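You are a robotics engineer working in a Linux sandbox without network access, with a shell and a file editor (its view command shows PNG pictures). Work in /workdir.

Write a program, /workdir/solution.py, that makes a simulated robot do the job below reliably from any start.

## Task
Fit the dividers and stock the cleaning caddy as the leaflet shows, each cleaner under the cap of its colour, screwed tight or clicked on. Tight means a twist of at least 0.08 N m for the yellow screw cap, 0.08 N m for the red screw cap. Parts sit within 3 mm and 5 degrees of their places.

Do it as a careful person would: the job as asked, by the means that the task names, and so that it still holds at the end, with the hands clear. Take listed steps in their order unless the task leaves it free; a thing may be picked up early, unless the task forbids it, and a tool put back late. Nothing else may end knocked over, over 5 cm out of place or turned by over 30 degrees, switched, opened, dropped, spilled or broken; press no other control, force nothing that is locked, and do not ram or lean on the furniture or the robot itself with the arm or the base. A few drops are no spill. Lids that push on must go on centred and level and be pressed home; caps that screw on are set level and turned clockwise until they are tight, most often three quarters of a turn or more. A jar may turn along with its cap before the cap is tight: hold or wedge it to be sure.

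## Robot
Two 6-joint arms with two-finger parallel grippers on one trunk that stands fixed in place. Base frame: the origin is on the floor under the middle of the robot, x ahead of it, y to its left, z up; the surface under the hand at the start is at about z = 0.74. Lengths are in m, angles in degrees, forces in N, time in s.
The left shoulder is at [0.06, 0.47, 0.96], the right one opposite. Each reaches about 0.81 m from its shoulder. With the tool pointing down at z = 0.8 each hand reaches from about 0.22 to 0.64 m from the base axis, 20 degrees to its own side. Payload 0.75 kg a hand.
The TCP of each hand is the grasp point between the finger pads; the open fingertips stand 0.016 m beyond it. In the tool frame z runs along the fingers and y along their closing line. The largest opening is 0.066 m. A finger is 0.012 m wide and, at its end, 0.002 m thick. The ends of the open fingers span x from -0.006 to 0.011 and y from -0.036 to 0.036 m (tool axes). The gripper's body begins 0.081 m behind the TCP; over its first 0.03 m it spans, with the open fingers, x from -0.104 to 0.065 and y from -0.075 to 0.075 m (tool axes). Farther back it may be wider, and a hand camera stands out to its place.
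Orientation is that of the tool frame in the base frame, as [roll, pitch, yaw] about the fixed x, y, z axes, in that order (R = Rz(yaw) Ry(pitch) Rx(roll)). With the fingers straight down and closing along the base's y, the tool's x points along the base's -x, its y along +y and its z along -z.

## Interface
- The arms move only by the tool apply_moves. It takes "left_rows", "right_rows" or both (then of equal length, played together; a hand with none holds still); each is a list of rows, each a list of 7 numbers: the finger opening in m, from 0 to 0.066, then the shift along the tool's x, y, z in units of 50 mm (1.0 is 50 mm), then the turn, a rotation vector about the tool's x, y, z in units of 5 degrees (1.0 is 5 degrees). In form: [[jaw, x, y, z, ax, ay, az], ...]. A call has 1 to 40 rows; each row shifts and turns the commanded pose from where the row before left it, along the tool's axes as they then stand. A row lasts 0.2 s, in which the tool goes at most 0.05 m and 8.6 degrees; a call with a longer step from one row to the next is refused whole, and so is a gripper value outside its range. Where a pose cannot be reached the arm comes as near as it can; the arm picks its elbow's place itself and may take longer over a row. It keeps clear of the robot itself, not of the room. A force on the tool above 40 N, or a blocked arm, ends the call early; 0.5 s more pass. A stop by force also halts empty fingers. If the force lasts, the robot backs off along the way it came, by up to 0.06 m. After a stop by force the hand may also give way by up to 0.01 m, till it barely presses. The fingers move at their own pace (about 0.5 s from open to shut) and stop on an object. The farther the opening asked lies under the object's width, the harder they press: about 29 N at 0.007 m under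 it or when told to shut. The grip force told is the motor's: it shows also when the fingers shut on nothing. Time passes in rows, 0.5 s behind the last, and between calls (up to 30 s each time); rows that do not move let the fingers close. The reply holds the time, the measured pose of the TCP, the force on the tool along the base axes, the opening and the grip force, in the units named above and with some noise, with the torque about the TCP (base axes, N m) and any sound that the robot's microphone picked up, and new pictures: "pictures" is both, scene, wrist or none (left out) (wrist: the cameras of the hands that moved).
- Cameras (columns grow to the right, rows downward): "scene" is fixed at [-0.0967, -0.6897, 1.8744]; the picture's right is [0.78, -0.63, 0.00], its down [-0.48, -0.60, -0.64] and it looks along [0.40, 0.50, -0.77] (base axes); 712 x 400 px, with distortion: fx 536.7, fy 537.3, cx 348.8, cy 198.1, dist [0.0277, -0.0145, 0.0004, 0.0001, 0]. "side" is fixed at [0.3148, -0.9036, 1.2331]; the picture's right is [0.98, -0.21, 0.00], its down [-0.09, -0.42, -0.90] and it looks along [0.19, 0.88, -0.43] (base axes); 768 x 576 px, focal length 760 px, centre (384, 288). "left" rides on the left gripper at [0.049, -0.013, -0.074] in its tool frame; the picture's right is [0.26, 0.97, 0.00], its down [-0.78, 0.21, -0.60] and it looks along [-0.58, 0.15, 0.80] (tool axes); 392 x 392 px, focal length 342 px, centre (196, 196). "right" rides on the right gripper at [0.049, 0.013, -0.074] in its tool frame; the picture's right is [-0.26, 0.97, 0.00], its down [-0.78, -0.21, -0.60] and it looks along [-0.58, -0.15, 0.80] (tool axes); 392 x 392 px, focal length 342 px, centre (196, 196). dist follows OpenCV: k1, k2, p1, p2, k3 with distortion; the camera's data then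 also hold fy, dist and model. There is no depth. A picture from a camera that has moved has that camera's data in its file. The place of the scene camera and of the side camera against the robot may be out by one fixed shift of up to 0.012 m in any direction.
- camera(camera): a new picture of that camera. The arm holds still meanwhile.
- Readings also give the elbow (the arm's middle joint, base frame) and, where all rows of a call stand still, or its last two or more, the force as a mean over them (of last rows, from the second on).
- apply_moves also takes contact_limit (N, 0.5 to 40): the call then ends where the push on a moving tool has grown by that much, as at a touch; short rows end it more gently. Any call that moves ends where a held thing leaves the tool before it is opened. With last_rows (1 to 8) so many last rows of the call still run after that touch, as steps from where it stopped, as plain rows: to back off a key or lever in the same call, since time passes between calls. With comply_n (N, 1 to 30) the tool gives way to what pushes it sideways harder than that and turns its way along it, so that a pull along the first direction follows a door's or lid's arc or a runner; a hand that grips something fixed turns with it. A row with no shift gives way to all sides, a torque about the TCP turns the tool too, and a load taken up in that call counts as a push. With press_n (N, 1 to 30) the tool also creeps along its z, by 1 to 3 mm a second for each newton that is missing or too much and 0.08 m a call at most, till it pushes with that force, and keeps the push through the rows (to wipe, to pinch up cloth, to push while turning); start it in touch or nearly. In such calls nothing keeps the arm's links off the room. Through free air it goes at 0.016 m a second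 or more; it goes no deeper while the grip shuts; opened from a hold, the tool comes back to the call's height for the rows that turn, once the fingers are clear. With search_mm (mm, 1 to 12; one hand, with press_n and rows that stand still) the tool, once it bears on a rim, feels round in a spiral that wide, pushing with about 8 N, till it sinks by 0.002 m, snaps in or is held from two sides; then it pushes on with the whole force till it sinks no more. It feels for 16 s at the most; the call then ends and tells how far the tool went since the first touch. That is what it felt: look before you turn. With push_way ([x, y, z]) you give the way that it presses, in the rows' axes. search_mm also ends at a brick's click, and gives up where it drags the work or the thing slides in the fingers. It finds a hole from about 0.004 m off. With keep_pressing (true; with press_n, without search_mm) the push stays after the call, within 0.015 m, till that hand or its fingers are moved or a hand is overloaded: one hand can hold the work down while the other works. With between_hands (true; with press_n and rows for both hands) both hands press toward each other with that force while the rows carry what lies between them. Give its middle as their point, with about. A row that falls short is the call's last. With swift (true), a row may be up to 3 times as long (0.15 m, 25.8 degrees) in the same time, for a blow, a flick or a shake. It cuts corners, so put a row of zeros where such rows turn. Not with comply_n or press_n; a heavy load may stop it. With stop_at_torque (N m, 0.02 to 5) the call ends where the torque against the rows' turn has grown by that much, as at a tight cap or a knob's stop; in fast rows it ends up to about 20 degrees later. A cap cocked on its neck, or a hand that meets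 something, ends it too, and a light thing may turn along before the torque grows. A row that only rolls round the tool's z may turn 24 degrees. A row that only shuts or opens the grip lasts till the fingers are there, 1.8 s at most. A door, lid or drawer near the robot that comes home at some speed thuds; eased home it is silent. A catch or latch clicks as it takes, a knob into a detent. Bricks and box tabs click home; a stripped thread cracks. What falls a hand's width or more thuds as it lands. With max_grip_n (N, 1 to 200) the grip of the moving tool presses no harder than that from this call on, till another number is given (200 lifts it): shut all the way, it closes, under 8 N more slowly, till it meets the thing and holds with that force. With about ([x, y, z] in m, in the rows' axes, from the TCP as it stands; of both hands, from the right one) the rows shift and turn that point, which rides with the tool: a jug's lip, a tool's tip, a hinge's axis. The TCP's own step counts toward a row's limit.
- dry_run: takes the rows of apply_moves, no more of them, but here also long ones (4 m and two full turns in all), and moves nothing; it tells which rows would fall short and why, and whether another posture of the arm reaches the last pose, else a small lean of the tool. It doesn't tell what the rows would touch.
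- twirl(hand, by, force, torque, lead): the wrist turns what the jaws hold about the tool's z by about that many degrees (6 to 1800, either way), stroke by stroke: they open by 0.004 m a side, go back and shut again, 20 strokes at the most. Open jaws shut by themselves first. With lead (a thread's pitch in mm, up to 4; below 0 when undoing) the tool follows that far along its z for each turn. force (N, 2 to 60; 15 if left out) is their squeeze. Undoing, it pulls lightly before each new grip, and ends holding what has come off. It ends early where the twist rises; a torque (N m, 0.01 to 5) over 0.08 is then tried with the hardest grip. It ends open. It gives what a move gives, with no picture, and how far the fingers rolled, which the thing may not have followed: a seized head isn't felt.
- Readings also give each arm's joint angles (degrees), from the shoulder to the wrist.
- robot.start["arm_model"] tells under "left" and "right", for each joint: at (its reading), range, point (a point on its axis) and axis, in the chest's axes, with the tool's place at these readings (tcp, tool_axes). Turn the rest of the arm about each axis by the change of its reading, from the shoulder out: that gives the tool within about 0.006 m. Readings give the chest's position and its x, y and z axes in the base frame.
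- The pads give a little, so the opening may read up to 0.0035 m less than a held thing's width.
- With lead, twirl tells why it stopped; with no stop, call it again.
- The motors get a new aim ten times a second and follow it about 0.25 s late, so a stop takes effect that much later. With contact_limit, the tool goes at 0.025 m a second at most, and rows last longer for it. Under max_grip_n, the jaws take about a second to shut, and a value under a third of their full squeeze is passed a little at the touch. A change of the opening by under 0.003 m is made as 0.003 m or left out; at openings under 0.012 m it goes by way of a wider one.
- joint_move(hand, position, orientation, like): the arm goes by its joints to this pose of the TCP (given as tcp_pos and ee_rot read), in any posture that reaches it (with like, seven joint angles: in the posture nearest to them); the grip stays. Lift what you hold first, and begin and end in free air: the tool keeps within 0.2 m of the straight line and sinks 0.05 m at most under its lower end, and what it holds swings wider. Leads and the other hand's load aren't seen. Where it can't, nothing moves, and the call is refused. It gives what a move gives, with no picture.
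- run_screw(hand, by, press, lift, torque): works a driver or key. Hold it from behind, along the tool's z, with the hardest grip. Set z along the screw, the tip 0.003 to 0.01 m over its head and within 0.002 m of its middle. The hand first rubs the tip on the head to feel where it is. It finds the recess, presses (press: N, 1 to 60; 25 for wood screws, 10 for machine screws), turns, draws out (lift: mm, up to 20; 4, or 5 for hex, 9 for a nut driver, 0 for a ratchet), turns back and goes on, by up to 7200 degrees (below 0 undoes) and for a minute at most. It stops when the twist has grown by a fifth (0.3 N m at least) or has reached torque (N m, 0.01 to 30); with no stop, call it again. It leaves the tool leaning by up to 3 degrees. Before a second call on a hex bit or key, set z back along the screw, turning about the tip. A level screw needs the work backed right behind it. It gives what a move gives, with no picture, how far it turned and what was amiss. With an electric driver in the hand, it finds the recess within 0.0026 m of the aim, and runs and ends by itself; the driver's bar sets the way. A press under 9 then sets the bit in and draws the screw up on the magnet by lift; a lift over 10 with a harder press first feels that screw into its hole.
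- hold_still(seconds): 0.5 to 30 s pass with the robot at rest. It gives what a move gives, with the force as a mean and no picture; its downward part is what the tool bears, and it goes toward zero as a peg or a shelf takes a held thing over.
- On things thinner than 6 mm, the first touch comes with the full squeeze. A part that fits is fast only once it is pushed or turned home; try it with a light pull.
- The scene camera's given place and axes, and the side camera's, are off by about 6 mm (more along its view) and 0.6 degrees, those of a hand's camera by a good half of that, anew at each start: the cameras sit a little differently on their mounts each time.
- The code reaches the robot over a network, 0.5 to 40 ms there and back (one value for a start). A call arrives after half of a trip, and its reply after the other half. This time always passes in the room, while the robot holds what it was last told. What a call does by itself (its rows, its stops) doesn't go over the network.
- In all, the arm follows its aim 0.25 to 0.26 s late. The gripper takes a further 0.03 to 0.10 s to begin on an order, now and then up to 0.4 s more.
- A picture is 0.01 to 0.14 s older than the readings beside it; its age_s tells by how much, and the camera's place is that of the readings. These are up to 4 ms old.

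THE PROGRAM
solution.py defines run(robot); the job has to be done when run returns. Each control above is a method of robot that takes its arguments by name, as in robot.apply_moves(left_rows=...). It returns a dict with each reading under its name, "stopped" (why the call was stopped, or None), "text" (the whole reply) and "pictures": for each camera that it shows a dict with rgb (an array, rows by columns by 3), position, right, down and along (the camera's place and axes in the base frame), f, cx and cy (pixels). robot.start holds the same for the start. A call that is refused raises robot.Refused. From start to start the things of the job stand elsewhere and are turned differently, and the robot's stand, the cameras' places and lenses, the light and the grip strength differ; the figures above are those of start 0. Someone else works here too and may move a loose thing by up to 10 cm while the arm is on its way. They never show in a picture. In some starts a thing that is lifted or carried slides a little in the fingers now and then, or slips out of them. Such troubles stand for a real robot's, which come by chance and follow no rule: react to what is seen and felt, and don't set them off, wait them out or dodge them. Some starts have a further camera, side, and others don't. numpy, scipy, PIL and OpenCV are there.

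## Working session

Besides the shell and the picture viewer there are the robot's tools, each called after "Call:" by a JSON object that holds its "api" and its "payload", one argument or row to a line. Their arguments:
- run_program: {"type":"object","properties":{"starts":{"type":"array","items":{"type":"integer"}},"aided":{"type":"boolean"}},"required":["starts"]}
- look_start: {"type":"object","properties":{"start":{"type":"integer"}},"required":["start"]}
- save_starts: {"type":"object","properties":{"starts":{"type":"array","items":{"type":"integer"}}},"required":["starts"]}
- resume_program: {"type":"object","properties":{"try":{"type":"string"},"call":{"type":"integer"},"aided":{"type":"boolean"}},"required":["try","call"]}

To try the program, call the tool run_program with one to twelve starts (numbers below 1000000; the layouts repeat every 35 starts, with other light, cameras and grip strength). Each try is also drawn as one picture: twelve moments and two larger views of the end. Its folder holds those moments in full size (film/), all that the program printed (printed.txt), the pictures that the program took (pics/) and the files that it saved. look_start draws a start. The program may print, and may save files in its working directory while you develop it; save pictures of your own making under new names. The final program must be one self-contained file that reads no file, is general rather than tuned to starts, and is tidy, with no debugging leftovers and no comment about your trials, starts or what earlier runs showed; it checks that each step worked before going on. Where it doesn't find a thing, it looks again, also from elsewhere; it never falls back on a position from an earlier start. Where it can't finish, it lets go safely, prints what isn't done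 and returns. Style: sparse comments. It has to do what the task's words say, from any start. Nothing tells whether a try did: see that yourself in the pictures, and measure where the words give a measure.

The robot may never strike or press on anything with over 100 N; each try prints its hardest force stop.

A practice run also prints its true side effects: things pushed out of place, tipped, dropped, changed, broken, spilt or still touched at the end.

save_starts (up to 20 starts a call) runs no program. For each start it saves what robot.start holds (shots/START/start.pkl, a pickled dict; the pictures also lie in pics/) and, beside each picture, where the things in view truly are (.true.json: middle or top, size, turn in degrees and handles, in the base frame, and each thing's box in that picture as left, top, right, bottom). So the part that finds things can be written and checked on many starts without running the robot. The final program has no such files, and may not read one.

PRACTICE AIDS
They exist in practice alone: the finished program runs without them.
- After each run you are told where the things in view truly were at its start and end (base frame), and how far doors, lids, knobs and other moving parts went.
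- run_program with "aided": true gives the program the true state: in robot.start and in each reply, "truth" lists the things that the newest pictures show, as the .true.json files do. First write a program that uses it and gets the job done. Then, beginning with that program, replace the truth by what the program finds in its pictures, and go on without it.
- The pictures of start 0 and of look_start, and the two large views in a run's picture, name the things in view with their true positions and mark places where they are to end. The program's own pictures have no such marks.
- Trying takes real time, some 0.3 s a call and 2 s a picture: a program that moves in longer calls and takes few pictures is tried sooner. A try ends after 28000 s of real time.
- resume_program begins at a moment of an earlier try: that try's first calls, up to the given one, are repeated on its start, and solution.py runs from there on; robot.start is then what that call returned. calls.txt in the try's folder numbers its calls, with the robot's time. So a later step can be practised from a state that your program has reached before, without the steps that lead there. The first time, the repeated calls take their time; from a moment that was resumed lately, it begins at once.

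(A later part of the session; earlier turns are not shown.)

```bash
cd /workdir && ls runs/061_start4105 | head; grep -n "VAR\|trouble" runs/061_start4105/full.txt | head -60; cat g.sh s.sh; cat x9.py | head -60
```

```text
calls.txt
ck_000.pkl
ck_012.pkl
ck_034.pkl
ck_168.pkl
ck_470.pkl
film
film.png
full.txt
log_0000.pkl
104:VAR lr C ok -1.7 -0.6 40.7 -0.1 -0.3 0.1 1.5 3.6
126:VAR lr C ok -0.9 -0.7 41.0 0.1 0.1 0.1 0.9 3.9
144:VAR lr C ok -1.3 -0.9 42.1 -0.1 0.2 0.0 1.2 2.2
164:VAR lr G ok -1.8 -0.5 45.0 -0.5 0.1 0.1 2.9 -1.1
186:VAR lr C ok -0.6 -0.9 43.8 -0.3 0.1 0.1 0.7 1.0
204:VAR lr G ok -1.3 -0.7 42.5 -0.1 0.1 -0.1 0.6 1.6
222:VAR lr G FAIL -4.0 -1.8 51.3 -0.8 4.4 0.9 1.6 -0.1
249:VAR lr G ok -0.9 -0.9 44.2 -0.3 0.5 0.1 1.9 -0.0
322:VAR s1 E FAIL 6.1 -2.9 56.7 -1.2 -2.4 0.4 0.3 -0.1
340:VAR s1 G ok -0.7 -0.2 40.3 -0.2 -0.1 -0.1 2.9 0.0
358:VAR s1 A ok -0.9 -0.3 41.5 -0.2 -0.5 -0.1 1.7 -0.7
376:VAR s1 E ok -0.7 -0.5 41.6 -0.3 -0.3 0.1 1.3 -1.1
394:VAR s1 F FAIL 5.2 -4.2 56.7 -1.3 -1.8 0.0 0.3 -0.4
416:VAR s1 A FAIL 6.3 -6.4 56.9 -2.0 -4.3 0.5 0.4 -0.3
434:VAR s1 G ok -0.6 -0.5 45.3 -0.5 -0.4 -0.3 2.0 -2.6
452:VAR s1 F ok -1.4 -0.4 39.6 -0.0 -0.0 -0.0 2.0 -0.5
470:VAR s1 F FAIL 5.2 -4.1 56.4 -1.5 -2.1 0.1 0.7 -0.2
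495:VAR s1 A FAIL 8.0 -6.2 57.2 -1.9 -3.0 0.6 -0.3 0.0
522:VAR s1 G FAIL 4.1 -1.9 50.8 -1.3 -7.5 -1.8 2.1 -2.2
563:VAR s1 E FAIL 5.8 -4.1 56.9 -6.4 -3.4 0.6 -0.2 0.0
600:trouble: the short divider 1 does not come over its place
644:trouble: the short divider 1 does not come over its place
691:trouble: the short divider 1 does not come over its place
744:VAR s1 E ok -0.5 0.7 40.8 0.0 -1.3 -0.2 -0.9 -1.4
817:VAR s2 A ok -1.7 0.1 43.5 0.0 -0.1 -0.3 -0.4 0.7
837:VAR s2 E ok -0.3 0.1 42.0 -0.2 0.2 -0.2 0.9 0.6
855:VAR s2 G ok -0.3 -0.3 41.6 -0.1 -0.5 0.1 3.0 0.9
873:VAR s2 F ok -1.6 -0.7 40.9 0.4 -0.1 -0.3 -0.8 0.9
893:VAR s2 G ok -1.4 -1.6 40.5 0.5 -0.1 -0.3 0.1 1.3
911:VAR s2 G ok -0.2 -0.3 40.8 -0.2 -0.4 0.1 1.7 0.5
929:VAR s2 E ok -0.2 -0.5 42.2 0.1 -0.0 0.1 0.7 -0.0
951:VAR s2 F ok -0.9 0.0 41.4 0.0 -0.4 -0.2 0.1 0.6
969:VAR s2 A ok -1.2 -0.3 44.0 -0.4 0.2 0.2 0.6 0.1
987:VAR s2 E ok -0.2 -0.5 41.7 -0.1 -0.2 0.2 0.2 0.1
1005:VAR s2 E ok 1.4 -0.4 43.6 -0.4 -0.0 0.1 0.5 0.3
1023:VAR s2 F ok -0.6 -0.2 42.0 -0.2 -0.2 -0.0 0.7 0.4
1041:VAR s2 A ok -0.3 -0.5 42.7 -0.3 -0.4 -0.0 0.7 0.2
1059:VAR s2 A ok -0.0 -0.0 43.0 -0.5 -0.1 -0.2 0.8 -0.7
1077:VAR s2 G ok 1.5 -0.6 40.5 0.1 -0.3 -0.2 0.2 0.0
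1095:VAR s2 F ok -0.1 0.3 39.6 -0.3 -0.4 -0.2 -0.1 0.4
#!/bin/bash
grep -E "^===.*False|trouble|slipped|meet|heard|stopped|UNDONE|Error|${2:-xxxx}" $(ls runs/$1*/full.txt 2>/dev/null || ls runs/$1*/printed.txt) | cut -c1-${3:-200}
#!/bin/bash
# s.sh RUN from to [width]
awk -v a=$2 -v b=$3 'match($0,/^ *\[[0-9]+\]/){s=substr($0,RSTART,RLENGTH);gsub(/[^0-9]/,"",s);n=s+0} n>=a&&n<=b' $(ls runs/$1*/full.txt 2>/dev/null || ls runs/$1*/printed.txt) | grep -v "^        miss\|joint_move" | sed 's/  */ /g' | cut -c1-${4:-170}
# the whole job, logged to full.txt
_out=sys.stdout
def say(*a): print(*a);print(*a,file=_out)
_follow,_attempt,_centred=Job.follow,Job.attempt,Job.centred
PLAN={};DROPS=2
def truth(s):
    T={}
    for c in('scene','left','right'):
        r=s.robot.robot.camera(camera=c);s.robot.n+=1;s.robot.L.append(('camera',{},{}))
        for t in r.get('truth',()): T[(t['name'],tuple(t['centre']))]=t
    return list(T.values())
def attempt(s,step,thing):
    checkpoint(s,'%03d'%s.robot.n);ok=_attempt(s,step,thing)
    (print if ok else say)('===',step.__name__,thing.name,ok,'call',s.robot.n)
    return ok
def compare(s):
    T=truth(s);c=[t for t in T if 'caddy' in t['name'] or 'divider' in t['name']];F=standing(*np.mean([t['centre'] for t in c],0)[:2],TABLE,[t for t in c if 'caddy' in t['name']][0]['yaw']*DEG)
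    for cl,(_,_,col,row) in zip(s.cleaners,STOCK):
        for t in T:
            if t['name']==cl.name and len(c)==4: print('CMP',cl.name,*(s.caddy.where()[:3,:3].T@s.off_cell(cl)[:3]/MM)[:2].round(2),*((carry(inv(F),t['centre'])[:2]-(col*CELL[0],row*CELL[1]))/MM).round(2))
Job.attempt=attempt
def run(robot):
    sys.stdout=open('full.txt','w');instrument(Job);job=Job(Logged(robot));job.rng=rng=np.random.default_rng(int(abs(robot.start['left_tcp_pos'][0])*1e4))
    try:
        undone=job.work()
        if undone: say('UNDONE',undone)
        judge(job);compare(job)
    finally:
        dump(job);sys.stdout.close();sys.stdout=_out
        import collections
        print(dict(collections.Counter(l.strip()[9:70] for l in open('full.txt') if l.startswith('trouble'))))
```

```bash
cd /workdir && cat src/f_scene.py
```

```text
FAIR_FIT, GOOD_FIT, CLEAR_FIT = 0.32, 0.42, 0.6
PLAINNESS = {"screw cap": 0, "push cap": 0, "bottle": 1, "caddy": 2, "can": 3, "shaker": 3, "divider": 4}
# how far a guess may be off in height, lean and heading
LEEWAY = {"caddy": (0.2, 0.1, 8), "divider": (1, 0.7, 8), "rack": (0.5, 0.2, 6), "bottle": (1.5, 0.2, 12),
          "fallen": (5, 6, 8)}
DEBUG = False  # dbg


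class Scene:
    """The things of the job, and what the hands' cameras tell about them."""

    def __init__(self, start):
        belief = self.belief = Belief()
        self.left, self.right = Arm(belief, "left", start), Arm(belief, "right", start)
        self.arms = (self.left, self.right)
        self.caddy = Thing(belief, "caddy", "caddy", "white", caddy_shape())
        self.dividers = [Thing(belief, "long divider", "divider", "teal", long_shape())] + [
            Thing(belief, f"short divider {k}", "divider", "teal", short_shape()) for k in (1, 2)]
        self.cleaners = [Thing(belief, f"{colour} {kind}", kind, colour, CLEANER_SHAPES[kind](colour))
                         for colour, kind, _, _ in STOCK]
        self.caps = [Thing(belief, f"{colour} cap", "screw cap" if kind == "bottle" else "push cap", colour,
                           cap_shape(colour, *CAP_SIZES[kind])) for colour, kind, _, _ in STOCK]
        self.rack = Thing(belief, "rack", "rack", "teal", rack_shape(dict(zip(self.dividers, CLIPS))))
        self.tray = Thing(belief, "tray", "tray", "none", tray_shape())
        self.tray.put(np.eye(4), np.zeros(6), self.rack)
        self.things = [self.caddy] + self.dividers + self.cleaners + self.caps
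        self.label_known = False

    def known(self):
        return [thing for thing in self.things if thing.pose is not None]

    def cap_on(self, thing):
        return next((cap for cap in self.caps if cap.parent is thing), None)

    @staticmethod
    def loose(things):
        return [thing for thing in things if thing.parent is None]

    def racked(self):
        return [divider for divider in self.loose(self.dividers) if not divider.fallen]

    def pieces(self, C, without=None, toward=None):
        """The solids that a camera at C may see; with toward, only those in line with that thing."""
        back = inv(C)
        pieces = [("stand", ROBOT_STAND, back)]
        for thing in self.known():
            T = back @ thing.where()
            if thing is not without and (toward is None or self.in_line(C[:3, 3], thing, toward)):
                pieces += [(thing.name, solid, T) for solid in thing.solids]
        for arm in self.arms:
            T = back @ arm.where()
            if arm.fingers is not without:
                own = norm(C[:3, 3] - arm.camera.where()[:3, 3]) < MM
                solids = finger_shapes(round(arm.width, 4), False) + ([] if own else GRIPPER)
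                pieces += [(arm.name, solid, T) for solid in solids]
        return pieces

    @staticmethod
    def in_line(eye, a, b):
        u, v = a.centre() - eye, b.centre() - eye
        apart = np.arccos(np.clip(u @ v / norm(u) / norm(v), -1, 1))
        return apart < np.arcsin(min(1, a.radius / norm(u))) + np.arcsin(min(1, b.radius / norm(v))) + 0.1

    def fit(self, arm, pic, node, within=None):
        T, G, S = self.belief.between(arm.camera, node)
        others = self.pieces(arm.camera.where(), node, node if isinstance(node, Thing) else None)
        return G, S, trace(pic, node, T, S, others, within)

    def fit_fingers(self, arm, pic):
        arm.fingers.solids = finger_shapes(round(arm.width, 4), True)
        return self.fit(arm, pic, arm.fingers)

    @staticmethod
    def in_view(arm, pic, thing):
        Q = carry(inv(arm.camera.where()), thing.centre())
        margin = thing.radius / max(Q[2], 0.05) * pic.focal[0] * 0.7
        return Q[2] > 0.03 and norm(Q) < 0.65 and pic.inside(pic.project(Q[None]), -margin)[0]

    def observe(self, arm, pic, things, focus):
        """Refine the things' poses from a picture, the plainest first; returns the share found of each outline."""
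        shares, eye = {}, arm.camera.where()[:3, 3]
        queue = [thing for thing in things if thing.pose is not None and self.in_view(arm, pic, thing)]
        queue.sort(key=lambda thing: (PLAINNESS[thing.kind], norm(thing.centre() - eye)))
        for last in (False, True):
            waiting, queue = queue, []
            for thing in waiting:
                fitted = thing.fast and thing in self.dividers
                if fitted and (self.caddy in queue or shares.get(self.caddy, 1) < GOOD_FIT):
                    queue.append(thing)  # its few borders are easily mistaken while the caddy is in doubt
                    continue
                G, S, fit = self.fit(arm, pic, thing)
                if fit is None or self.mistakable(arm, thing, S):
                    continue
                if fit.share < CLEAR_FIT:
                    if not last:
                        queue.append(thing)
                        continue
                    if fit.points < 30 or fitted or self.hidden(arm, pic, thing):
                        continue
                    if thing in [self.cap_on(sought) or sought for sought in focus]:
                        G, S, fit = self.refit(arm, pic, thing, fit) or (G, S, fit)
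                if fit.share > GOOD_FIT:
                    self.belief.fuse(G, S, fit._replace(information=fit.information * ramp(fit.share, 0.35, 0.8)))
                shares[thing], thing.doubted = fit.share, fit.share < (GOOD_FIT if thing.doubted else 0.15)
        return shares

    def mistakable(self, arm, thing, S):
        """Whether a divider's place is so uncertain that its neighbour could be taken for it."""
        across = arm.camera.where()[:3, :3].T @ thing.where()[:3, 1]
        return thing in self.dividers and across @ S[:3, :3] @ across > 0.011 ** 2

    def hidden(self, arm, pic, thing):
        return (thing is not self.caddy and not thing.rides_on(arm)
                and self.filled(arm.camera.where(), pic, thing, thing.where())[0] < 0.25)

    def refit(self, arm, pic, thing, poor):
        """A clearly better fit on the idea that the thing has been pushed, or has slid in the fingers."""
        saved, moved = self.belief.P.copy(), thing.parent if thing.fast else thing
        if moved.parent in self.arms:
            moved.slide(1)
        elif moved.parent in self.cleaners:
            moved.loosen(spread(3, 3, 4, 0))
        else:
            moved.loosen(spread(6, 1, 3 if moved.kind == "divider" else 0.5, 4))
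        G, S, fit = self.fit(arm, pic, thing)
        if fit and fit.share > max(0.52, poor.share + 0.25) and fit.points > 0.6 * poor.points:
            print('   refit',thing.name,'%.2f -> %.2f'%(poor.share,fit.share),fit.step/U)  # dbg
            return G, S, fit
        self.belief.P = saved

    @staticmethod
    def on_level(C, pic, uv, z):
        rays = pic.rays(uv) @ C[:3, :3].T
        return C[:3, 3] + rays * ((z - C[2, 3]) / np.minimum(rays[:, 2], -0.05))[:, None]

    @staticmethod
    def silhouette(C, pic, thing, pose, paint, grow=0):
        mask, T = np.zeros(pic.rgb.shape[:2], np.uint8), inv(C) @ pose
        for solid in thing.solids:
            Q = carry(T, solid.verts)
            if solid.paint == paint and Q[:, 2].min() > 0.01:
                cv2.fillConvexPoly(mask, cv2.convexHull(np.rint(pic.project(Q)).astype(np.int32)), 1)
        return cv2.dilate(mask, np.ones((2 * grow + 1,) * 2, np.uint8)) > 0

    def unclaimed(self, C, pic, thing):
        """Where the picture has the thing's paint and no other known thing accounts for it."""
        mask = pic.paint[thing.paint] > 0.5
        for other in self.known():
            if other is not thing and any(solid.paint == thing.paint for solid in other.solids):
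                mask &= ~self.silhouette(C, pic, other, other.where(), thing.paint, 3)
        return mask

    def blob_guesses(self, C, pic, thing):
        mask, foot, guesses = self.unclaimed(C, pic, thing), TABLE + TRAY, []
        _, labels, stats, _ = cv2.connectedComponentsWithStats(mask.astype(np.uint8), connectivity=4)
        for k in 1 + np.flatnonzero(stats[1:, cv2.CC_STAT_AREA] > 120):
            blob, options = np.argwhere(labels == k)[:, ::-1], []
            for level in (0.15, 0.3, 0.45, 0.6, 0.75) if thing in self.cleaners else (0.55,):
                points = self.on_level(C, pic, blob, foot + level * thing.height)[:, :2]
                centre, yaw = points.mean(0), 0.0
                if thing.kind == "divider":
                    along = np.linalg.eigh(np.cov(points.T))[1][:, 1]
                    ends = np.percentile((points - centre) @ along, [1, 99])
                    slant = thing.height * abs((centre - C[:2, 3]) @ along) / (C[2, 3] - foot - level * thing.height)
                    if not 0.55 < np.ptp(ends) / (2 * thing.half[0] + slant) < 1.2:
                        continue
                    centre, yaw = centre + along * ends.mean(), np.arctan2(along[1], along[0])
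                if 0.15 < centre[0] < (0.77 if thing.kind == "divider" else 0.72) and abs(centre[1]) < 0.65:
                    shape = self.silhouette(C, pic, thing, standing(*centre, foot, yaw), thing.paint)
                    covered, area = (shape & mask).sum(), shape.sum()
                    if covered > (0.07 if thing in self.cleaners else 0.15) * area and len(blob) < 1.8 * area:
                        options.append((covered - 0.2 * area, centre, yaw))
            if options:
                _, centre, yaw = max(options, key=lambda option: option[0])
                guesses += [(standing(*centre, foot, yaw + turn * DEG), blob)
                            for turn in ((0, 30, -30) if thing.kind == "bottle" else (0,))]
        return guesses

    def lying_guesses(self, C, pic, cleaner):
        """Lay a cleaner, either way round, along each patch of its paint, or along two that its label may part."""
        mask, level = self.unclaimed(C, pic, cleaner), TABLE + TRAY + cleaner.half[0]
        _, labels, stats, _ = cv2.connectedComponentsWithStats(cv2.medianBlur(mask.astype(np.uint8), 5))
        large = [k for k in 1 + np.argsort(-stats[1:, cv2.CC_STAT_AREA])[:4] if stats[k, cv2.CC_STAT_AREA] > 300]
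        for pair in combinations_with_replacement(large, 2):
            blob = np.argwhere(np.isin(labels, pair))[:, ::-1]
            centre, sides, angle = cv2.minAreaRect(np.float32(self.on_level(C, pic, blob, level)[:, :2]))
            if 0.8 < max(sides) / cleaner.painted < 1.8 and min(sides) < 0.09 and 0.15 < centre[0] < 0.75:
                for yaw in np.radians([angle, angle + 180]) + np.pi / 2 * (sides[1] > sides[0]):
                    yield lying(*centre, level, yaw) @ frame(-UP * cleaner.painted / 2), blob

    def fallen_guesses(self, C, pic, cleaner, upright):
        """A cleaner that has fallen may lie; and standing or lying, it may be propped on its tray's rim."""
        def propped(T, turn):
            return frame(5 * MM * UP) @ T @ frame(cleaner.middle, rot(turn)) @ frame(-cleaner.middle)

        flat = list(self.lying_guesses(C, pic, cleaner))
        return (flat + [(propped(T, (0, slope * DEG, 0)), blob) for T, blob in flat for slope in (10, -10)]
                + [(propped(T, np.eye(3)[axis] * slope * DEG), blob)
                   for T, blob in upright for axis, slope in product((0, 1), (15, -15))])

    def rack_guesses(self, C, pic):
        """Slide the rack's shape, at many headings, over each large patch of its paint."""
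        mask, foot, peaks = self.unclaimed(C, pic, self.rack), TABLE + TRAY, []
        vote = (np.where(mask, 1, -1) * (1 - pic.paint["dark"])).astype(np.float32)
        vote = cv2.copyMakeBorder(cv2.resize(vote, None, fx=0.5, fy=0.5, interpolation=cv2.INTER_AREA), *[24] * 4, 0)
        _, _, stats, middles = cv2.connectedComponentsWithStats(mask.astype(np.uint8))
        last = self.rack.pose
        yaws = np.arange(0, 360, 12) * DEG if last is None else heading(last) + np.arange(-36, 37, 12) * DEG
        for uv in middles[1:][stats[1:, cv2.CC_STAT_AREA] > 700]:
            for yaw in yaws:
                at = uv
                for _ in range(2):
                    pose = standing(*self.on_level(C, pic, at, foot + 0.03)[0, :2], foot, yaw)
                    shape = self.silhouette(C, pic, self.rack, pose, "teal")[::2, ::2].astype(np.float32)
                    _, score, _, shift = cv2.minMaxLoc(cv2.matchTemplate(vote, shape, cv2.TM_CCORR))
                    at = at + 2 * (np.array(shift) - 24)
                peaks.append((score, standing(*self.on_level(C, pic, at, foot + 0.03)[0, :2], foot, yaw)))
        peaks.sort(key=lambda peak: -peak[0])
        return [(T, np.argwhere(mask & self.silhouette(C, pic, self.rack, T, "teal", 20))[:, ::-1])
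                for score, T in peaks[:3] if score > 300]

    def caddy_guesses(self, C, pic):
        """Slide the rim's shape, at many headings, over a map of all that is not table."""
        pitch, corner = 4 * MM, np.array([0.05, -0.6])
        cells = np.stack(np.meshgrid(np.arange(190), np.arange(300), indexing="ij"), -1)
        Q = carry(inv(C), np.dstack([corner + cells * pitch, np.full(cells.shape[:2], TABLE + CADDY_RIM)]))
        uv = pic.project(np.maximum(Q, (-9, -9, 0.01)).reshape(-1, 3)).reshape(cells.shape)
        solid = pic.paint["white"]
        if any(thing.parent is self.caddy for thing in self.known()):
            solid = np.max([solid] + [pic.paint[name] for name in HUES], axis=0)
        seen = pic.inside(uv) * (1 - sample(pic.paint["dark"], uv))
        top = (seen * (sample(solid, uv) - 0.5)).astype(np.float32)
        offsets = np.stack(np.meshgrid(*[np.arange(-38, 39) * pitch] * 2, indexing="ij"), -1)
        peaks, last = [], 0 if self.caddy.pose is None else heading(self.caddy.where())
        for yaw in last + np.radians(np.arange(-90, 90, 10)):
            out = (np.abs(offsets @ about(2, yaw)[:2, :2]) - (0.105, 0.069)).max(-1)
            inner, ring = out < 0, (out > 0.008) & (out < 0.032)
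            score = cv2.filter2D(top, -1, inner / inner.sum() - ring / ring.sum(), borderType=cv2.BORDER_CONSTANT)
            score[int((0.68 - corner[0]) / pitch):] = -1
            cell = np.unravel_index(score.argmax(), score.shape)
            peaks.append((score.max(), standing(*(corner + np.array(cell) * pitch), TABLE, yaw)))
        peaks.sort(key=lambda peak: -peak[0])
        return [(T, None) for score, T in peaks[:4] if score > 0.3]

    def filled(self, C, pic, thing, pose):
        """How much of the thing shows at this pose, and the share of that which has its paint; labels are left out."""
        T = inv(C) @ pose
        corners = pic.project(np.maximum(np.vstack([carry(T, solid.verts) for solid in thing.solids]), (-9, -9, 0.02)))
        uv = np.stack(np.meshgrid(*np.linspace(corners.min(0), corners.max(0), 30).T), -1).reshape(-1, 2)
        rays = pic.rays(uv)
        which, depth = cast([(thing.name, solid, T) for solid in thing.solids], rays)
        uv, rays, depth, which = (a[which >= 0] for a in (uv, rays, depth, which))
        shown = pic.inside(uv, 0) & (cast(self.pieces(C, thing, thing), rays)[1] > depth)
        plain = shown & (np.array([solid.paint for solid in thing.solids])[which] == thing.paint)
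        if thing in self.cleaners:
            plain &= carry(inv(T), rays * depth[:, None])[:, 2] > 0.68 * thing.height
        if plain.sum() < 5:
            return shown.sum() / max(len(shown), 1), 0.0
        painted = sample(pic.paint[thing.paint], uv[None, plain]) > (0.5 if thing is self.caddy else 0.2)
        return shown.mean(), painted.mean()

    def find(self, arm, pic, thing):
        """Search a picture for a thing, wherever it may stand; a cleaner that has got lost may have fallen."""
        C, best = arm.camera.where(), None
        before, saved = (thing.pose, thing.parent), self.belief.P.copy()
        guesses = (self.caddy_guesses(C, pic) if thing is self.caddy
                   else self.rack_guesses(C, pic) if thing is self.rack else self.blob_guesses(C, pic, thing))
        if thing in self.cleaners and thing.pose is not None:
            guesses += self.fallen_guesses(C, pic, thing, guesses)
        for T, blob in guesses:
            fallen = tilt(T) > DEG
            sigmas = spread(50, *LEEWAY.get("fallen" if fallen else thing.kind, (2, 0.2, 0.5)))
            thing.put(T, sigmas)
            G, S, fit = self.fit(arm, pic, thing, within=12)
            if fit is None or fit.points < (100 if thing in (self.caddy, self.rack) else 25):
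                continue
            thing.pose = C @ nudge(inv(C) @ T, fit.step)
            shown, fill = self.filled(C, pic, thing, thing.pose)
            fill = ramp(fill, 0.7, 0.9) if thing in self.caps else ramp(fill, 0.55, 0.8)
            merit = fit.share * ramp(shown, 0.45, 0.65) * fill * (0.72 if fallen else 1)
            if blob is not None:
                merit *= self.silhouette(C, pic, thing, thing.pose, thing.paint, 2)[blob[:, 1], blob[:, 0]].mean() ** 2
            if DEBUG: print('      ',thing.name,thing.pose[:3,3],'share %.2f n %d shown %.2f fill %.2f merit %.2f'%(fit.share,fit.points,shown,fill,merit),self.crowded(thing))  # dbg
            if merit > (best[0] if best else 0.42) and not self.crowded(thing):
                best = merit, T, sigmas, thing.pose, fit
        if best is None:
            (thing.pose, thing.parent), self.belief.P = before, saved
            return False
        # start anew from the fitted place, so that the guess's own error is not laid to the arm
        _, guess, sigmas, found, fit = best
        sight, turn = found[:3, 3] - C[:3, 3], about(2, heading(found @ inv(guess)))
        thing.put(frame(C[:3, 3] + sight * (guess - C)[2, 3] / sight[2], turn @ guess[:3, :3]), sigmas)
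        T, G, S = self.belief.between(arm.camera, thing)
        self.belief.fuse(G, S, fit._replace(step=gap(T, inv(C) @ found)))
        thing.doubted = False
        self.label_known &= thing is not self.caddy
        return True

    def crowded(self, thing):
        """Whether this pose would put the thing and another loose one in the same place."""
        for other in self.known():
            if other is not thing and other.parent is None and not other.doubted:
                for a, b in ((thing, other), (other, thing)):
                    if a in self.cleaners and a.lies():
                        continue
                    if (np.abs(carry(inv(a.where()), b.centre())[:2]) < a.half + 0.3 * b.half.min()).all():
                        return True
        return False

    def label_side(self, arm, pic):
        """+1 if the picture shows the label where the caddy's pose has it, -1 if opposite, 0 if it cannot tell."""
        C, T = arm.camera.where(), self.caddy.where()
        for side in (1, -1):
            patch = carry(T, MM * np.array(block(np.arange(-38, 39, 4), (-70 * side,), np.arange(20, 45, 4))))
            sight = C[:3, 3] - patch.mean(0)
            if -side * T[:3, 1] @ sight < 0.17 * norm(sight):
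                continue
            Q = carry(inv(C), patch)
            distance = np.linalg.norm(Q, axis=1)
            uv = pic.project(Q)
            shown = pic.inside(uv) & (cast(self.pieces(C), Q / distance[:, None])[1] > distance - 3 * MM)
            if shown.mean() > 0.35:
                teal, white = (sample(pic.paint[name], uv[None, shown]).mean() for name in ("teal", "white"))
                print('   label',arm.name,side,'shown %.2f teal %.2f white %.2f'%(shown.mean(),teal,white))  # dbg
                return side if teal > 0.25 else -side if teal < 0.04 and white > 0.5 else 0
        return 0
```

```bash
cd /workdir && sed -n 250,345p runs/061_start4105/full.txt | sed 's/  */ /g' | cut -c1-190
```

```text
[146] 197s 6 l [0.3188, 0.1028, 0.8872] w0.0018 g30.0 F[0.2, -0.6, -3.2] 
 miss [ 0.81 -1.23 2.20 -0.17 -0.05 -0.11] sag [ -0.14 -0.04 -0.00 -0.52 0.13 0.06]
[147] 198s 2 r [0.4033, -0.076, 0.883] w0.0659 g0.0 F[-1.5, -2.0, 0.2] 
 post az -52 dip 32 dist 0.25
[148] 199s 1 l [0.3168, 0.1065, 0.8751] w0.0018 g30.3 F[0.6, -0.7, 1.6] 
 [149] left sees caddy:0.99 long_divid:1.00
 [150] right sees purple_cap:0.96 caddy:1.00 long_divid:0.98
 off [ -0.73 1.21 11.67 0.20 0.08 -0.04]
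[151] 200s 2 l [0.3162, 0.1071, 0.8617] w0.0018 g30.1 F[0.0, -1.1, 1.7] 
 miss [ -1.20 1.72 -1.36 0.31 0.16 -0.22] sag [ -0.19 -0.03 0.21 -0.43 0.13 -0.24]
[152] 201s 4 l [0.3161, 0.1063, 0.8615] w0.0018 g30.0 F[0.1, -0.2, 1.2] 
 miss [ -1.30 0.92 -1.56 0.01 0.26 0.15] sag [ -0.19 -0.03 0.21 -0.34 0.07 -0.24]
 [153] left sees caddy:0.98 long_divid:0.92
 [154] right sees purple_cap:0.93 caddy:0.99 long_divid:0.97
 off [ -1.33 0.94 -1.64 -0.04 0.22 0.26]
[155] 205s 17 l [0.3194, 0.1041, 0.8338] w0.0018 g29.9 F[-2.0, 2.3, 0.2] 
 miss [ 1.75 -1.08 0.35 -0.14 -0.02 0.04] sag [ -0.19 -0.03 0.21 -0.34 0.07 -0.24]
 [156] left sees caddy:0.97 long_divid:1.00
 [157] right sees purple_cap:0.96 caddy:0.99 long_divid:0.99
 off [ 0.80 -1.30 42.81 -0.08 -0.03 0.04]
[158] 207s 6 l [0.3189, 0.1056, 0.8147] w0.0018 g30.0 F[0.7, -0.8, 1.5] 
 miss [ 0.22 0.51 1.05 0.01 0.05 0.18] sag [ -0.19 -0.03 0.21 -0.34 0.07 -0.24]
 [159] left sees long_divid:0.85
 [160] right sees purple_cap:0.96 caddy:0.99 long_divid:0.98
 off [ 0.89 0.77 23.70 -0.24 -0.10 0.32]
[161] 209s 5 l [0.3188, 0.1049, 0.7949] w0.0018 g29.9 F[-1.7, 1.6, 1.2] 
 miss [ 0.05 0.27 -0.94 0.34 0.07 0.23] sag [ -0.19 -0.03 0.21 -0.34 0.07 -0.24]
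 [162] left sees long_divid:1.00
 [163] right sees purple_cap:0.93 caddy:1.00 long_divid:0.97
 off [ 0.97 -1.05 3.38 0.05 -0.00 0.27]
[164] 210s 1 l [0.3192, 0.1035, 0.7952] w0.013 g0.0 F[-2.4, 2.8, 0.5] 
[165] 212s 4 l [0.3214, 0.1014, 0.85] w0.013 g0.1 F[0.5, 0.8, -2.7] 
 miss [ 2.35 -1.98 4.95 -0.27 -0.04 -0.00] sag [ -0.19 -0.09 -0.03 -0.35 0.36 -0.21]
[166] 212s 1 l [0.3217, 0.1008, 0.8514] w0.0659 g0.0 F[0.2, -1.8, -2.1] 
 [167] left sees red_bottle:0.93 caddy:0.74 blue_can:0.85 purple_sha:0.89 orange_can:0.83 long_divid:0.89
 [168] right sees purple_cap:0.96 caddy:1.00 long_divid:0.97
 END off [ 0.33 -0.38 0.13 -0.18 -0.17 0.07]
=== fit_divider long divider True call 168
=== checkpoint 168 call 168
grip short divider 1 [ 18.00 0.00 45.00] cost 20 [173.43 19.51 89.24]
[169] 216s 9 l [0.6303, 0.1785, 0.8341] w0.0659 g0.1 F[-7.6, 3.2, 0.3] 
 [170] left sees red_bottle:0.96 purple_sha:0.83 blue_can:0.86 short_divi:0.87 short_divi:0.88
[171] 217s 2 l [0.6228, 0.1761, 0.8187] w0.0194 g0.1 F[7.0, -2.7, -1.1] 
 miss [ -0.98 -4.10 -3.57 -0.20 0.37 -0.25] sag [ -0.09 1.30 -1.00 -0.19 0.70 0.15]
[172] 218s 3 l [0.6254, 0.178, 0.8026] w0.0194 g0.1 F[-0.1, -0.2, 1.2] 
 miss [ 1.50 -2.22 7.23 -0.57 -0.31 0.00] sag [ -0.08 1.05 -1.00 -0.07 0.70 0.18]
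[173] 219s 3 l [0.6242, 0.1789, 0.7973] w0.0194 g0.1 F[-4.6, 2.1, 1.4] 
 miss [ 0.24 -1.33 1.93 -0.09 0.27 -0.00] sag [ -0.08 1.16 -1.00 -0.07 0.70 0.42]
[174] 221s 1 l [0.6204, 0.1776, 0.7998] w0.009 g0.0 F[9.0, -3.5, -2.3] 
 miss [ 0.26 -2.63 4.85 -0.28 -0.21 -0.53] sag [ -0.03 1.12 -1.00 -0.01 0.70 0.34]
[175] 222s 1 l [0.6201, 0.1776, 0.7996] w0.0022 g30.0 F[11.5, -3.4, -0.1] 
[176] 223s 3 l [0.6215, 0.1749, 0.845] w0.0018 g30.1 F[2.1, -1.2, -3.4] 
 miss [ 1.36 -2.83 5.44 -0.28 -0.40 -0.55] sag [ -0.03 1.30 -1.00 0.04 0.70 0.20]
[177] 226s 12 r [0.3333, -0.1687, 0.9004] w0.0659 g0.0 F[2.6, 2.5, -0.5] 
 post az -84 dip 32 dist 0.29
[178] 232s 26 l [0.3314, -0.0009, 0.8977] w0.0018 g30.3 F[0.4, -1.2, 1.1] 
 [179] left sees caddy:1.00 short_divi:0.93 long_divid:0.93
 [180] right sees yellow_cap:0.83 caddy:0.96 short_divi:0.99 long_divid:1.00
 off [ 2.72 -5.06 27.11 -0.17 -1.32 -0.12]
[181] 234s 4 l [0.3322, 0.0043, 0.8722] w0.0018 g30.1 F[4.3, -7.3, -0.2] 
 miss [ 2.26 0.40 1.64 -0.58 -0.40 -0.41] sag [ -0.02 1.01 -0.87 -0.20 0.54 0.05]
[182] 235s 4 l [0.3321, 0.0031, 0.8746] w0.0018 g30.2 F[1.1, -2.0, 1.3] 
 miss [ 2.17 -0.77 4.02 -0.39 -0.50 0.02] sag [ -0.02 0.87 -1.00 -0.20 0.54 0.05]
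[183] 236s 3 l [0.3309, 0.004, 0.8718] w0.0018 g30.0 F[-0.5, 1.1, 0.6] 
 miss [ 0.96 0.16 1.20 0.17 -0.10 0.02] sag [ -0.02 0.92 -1.00 -0.20 0.70 0.09]
 [184] left sees caddy:1.00 short_divi:0.97 long_divid:0.89
 [185] right sees yellow_cap:1.00 caddy:0.95 short_divi:0.98 long_divid:0.97
 off [ 1.20 0.09 1.26 -0.06 -0.35 -0.06]
[186] 240s 17 l [0.3338, 0.0022, 0.8557] w0.0018 g29.6 F[4.3, -4.7, 7.5] 
 miss [ 3.43 -1.58 15.32 -1.43 -0.78 0.25] sag [ -0.02 0.92 -1.00 -0.20 0.70 0.09]
 [187] left sees caddy:1.00 short_divi:1.00 long_divid:0.85
 [188] right sees yellow_cap:1.00 orange_cap:0.79 caddy:0.90 short_divi:0.98 long_divid:1.00
VAR s1 E FAIL 6.1 -2.9 56.7 -1.2 -2.4 0.4 0.3 -0.1
[189] 242s 6 l [0.3348, 0.0011, 0.9091] w0.0018 g29.8 F[-0.4, -0.8, -2.6] 
 miss [ 0.97 -0.54 3.12 -0.40 -0.47 -0.01] sag [ -0.02 0.92 -1.00 -0.20 0.70 0.09]
[190] 246s 11 r [0.2121, -0.1344, 0.9021] w0.0659 g0.0 F[1.6, 3.6, -0.9] 
 post az -128 dip 32 dist 0.29
[191] 247s 2 l [0.3322, 0.0031, 0.8891] w0.0018 g30.1 F[-3.1, 5.1, -1.5] 
 [192] left sees caddy:1.00 short_divi:0.93 long_divid:0.96
 [193] right sees blue_cap:1.00 caddy:0.71 short_divi:0.92 long_divid:0.96 short_divi:0.84
 off [ 2.43 -1.68 18.45 -0.91 -0.62 -0.25]
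[194] 248s 3 l [0.3316, 0.0036, 0.8696] w0.0018 g29.9 F[0.7, -1.2, 1.1] 
 miss [ 1.11 -0.20 -0.92 -0.41 0.00 0.05] sag [ -0.08 0.51 -0.90 -0.45 0.52 -0.11]
 [195] left sees caddy:1.00 short_divi:0.92 long_divid:0.83
 [196] right sees blue_cap:0.96 orange_cap:1.00 caddy:0.65 short_divi:0.96 long_divid:0.95 short_divi:0.81
 off [ 1.71 -0.39 -0.65 -0.46 -0.02 0.00]
[197] 253s 22 l [0.3319, 0.0036, 0.8392] w0.0018 g30.2 F[7.0, -9.0, -1.1] 
 miss [ 0.78 0.06 -1.49 0.11 -0.04 0.11] sag [ -0.08 0.51 -0.90 -0.45 0.52 -0.11]
 [198] left sees caddy:1.00 short_divi:0.91 long_divid:0.78
 [199] right sees blue_cap:1.00 orange_cap:0.88 caddy:0.65 short_divi:1.00 long_divid:1.00
VAR s1 G ok -0.7 -0.2 40.3 -0.2 -0.1 -0.1 2.9 0.0
[200] 255s 6 l [0.3329, 0.0011, 0.8916] w0.0018 g30.1 F[-0.3, -0.3, -2.3] 
 miss [ 1.04 -2.30 2.30 -0.43 -0.01 0.34] sag [ -0.08 0.51 -0.90 -0.45 0.52 -0.11]
[201] 259s 12 r [0.3356, -0.1641, 0.9002] w0.0659 g0.1 F[-3.5, -2.2, 0.0] 
 post az -84 dip 32 dist 0.28
[202] 260s 2 l [0.3327, 0.003, 0.8814] w0.0018 g30.0 F[0.8, -2.6, 0.7] 
```

```bash
cd /workdir && for r in 052 055 058; do echo $r; cat runs/${r}_*/printed.txt | grep -E "trouble|slipped|not done" | sort | uniq -c | sort -rn | head -30; done
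```

```text
052
      4 trouble: the long divider does not go down
      3 trouble: the green cap does not click on
      3 trouble: stopped on the way: stopped in row 3 (right hand): the held thing left the tool; the commanded pose is now the measured one
      2 trouble: the fingers have lost the yellow cap
      2 trouble: stopped on the way: stopped in row 8 (left hand): the force on the tool passed its limit at 40 N (the readings are from after the stop); the commanded pose is now the measured one
      2 the blue can slipped out
      1 trouble: the yellow bottle does not go down
      1 trouble: the short divider 2 does not go down
      1 trouble: the short divider 1 does not come over its place
      1 trouble: the red cap does not sit level on the red bottle
      1 trouble: the purple cap is not where it was
      1 trouble: the orange cap does not come over its place
      1 trouble: the long divider is not down in its place
      1 trouble: the long divider does not come over its place
      1 trouble: stopped on the way: stopped in row 7 (left hand): the force on the tool passed its limit at 43 N (the readings are from after the stop); the commanded pose is now the measured one
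      1 trouble: stopped on the way: stopped in row 7 (left hand): the force on the tool passed its limit at 41 N (the readings are from after the stop); the commanded pose is now the measured one
      1 trouble: stopped on the way: stopped in row 6 (left hand): the force on the tool passed its limit at 41 N (the readings are from after the stop); the commanded pose is now the measured one
      1 trouble: stopped on the way: stopped in row 5 (left hand): the force on the tool passed its limit at 42 N (the readings are from after the stop); the commanded pose is now the measured one
      1 the orange can slipped out
      1 not done: close the green shaker
055
     18 trouble: no grip on the red bottle is in reach
     10 trouble: the long divider does not go down
      3 trouble: the short divider 2 does not go down
      3 trouble: the caddy is not where it was
      2 not done: stock the red bottle; close the yellow bottle; close the blue can; close the orange can; close the green shaker; close the purple shaker; close the red bottle; check the stocked caddy
      1 trouble: the yellow cap does not come over its place
      1 trouble: the yellow bottle has slipped
      1 trouble: the short divider 2 is not down in its place
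      1 trouble: the short divider 1 is not down in its place
      1 trouble: the red cap does not sit level on the red bottle
      1 trouble: the red bottle is not where it was
      1 trouble: the fingers missed the purple cap
      1 trouble: the fingers have lost the yellow cap
      1 trouble: the caddy is not seen where it should be
      1 the yellow bottle slipped out
058
     11 trouble: the orange can is not seen where it should be
      8 trouble: the left hand has no way to go
      6 trouble: the orange can cannot be found
      5 trouble: the long divider does not go down
      2 trouble: the orange can does not come over its place
      2 trouble: stopped on the way: stopped in row 3 (left hand): the held thing left the tool; the commanded pose is now the measured one
      2 the short divider 1 slipped out
      1 trouble: the yellow cap is not where it was
      1 trouble: the short divider 2 does not go down
      1 trouble: the short divider 1 is not down in its place
      1 trouble: the short divider 1 does not go down
      1 trouble: the red cap is not seen where it should be
      1 trouble: the red cap does not sit level on the red bottle
      1 trouble: the purple cap does not come over its place
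      1 trouble: the fingers missed the red cap
      1 trouble: the fingers have lost the yellow cap
      1 trouble: the fingers have lost the red cap
      1 trouble: the fingers do not come down around the long divider
      1 trouble: the caddy is not where it was
      1 trouble: stopped on the way: stopped in row 4 (right hand): the held thing left the tool; the commanded pose is now the measured one
      1 trouble: stopped on the way: stopped in row 3 (right hand): the held thing left the tool; the commanded pose is now the measured one
      1 the yellow bottle slipped out
      1 the caddy slipped out
      1 not done: check the stocked caddy
      1 not done: centre the orange can; check the stocked caddy
```

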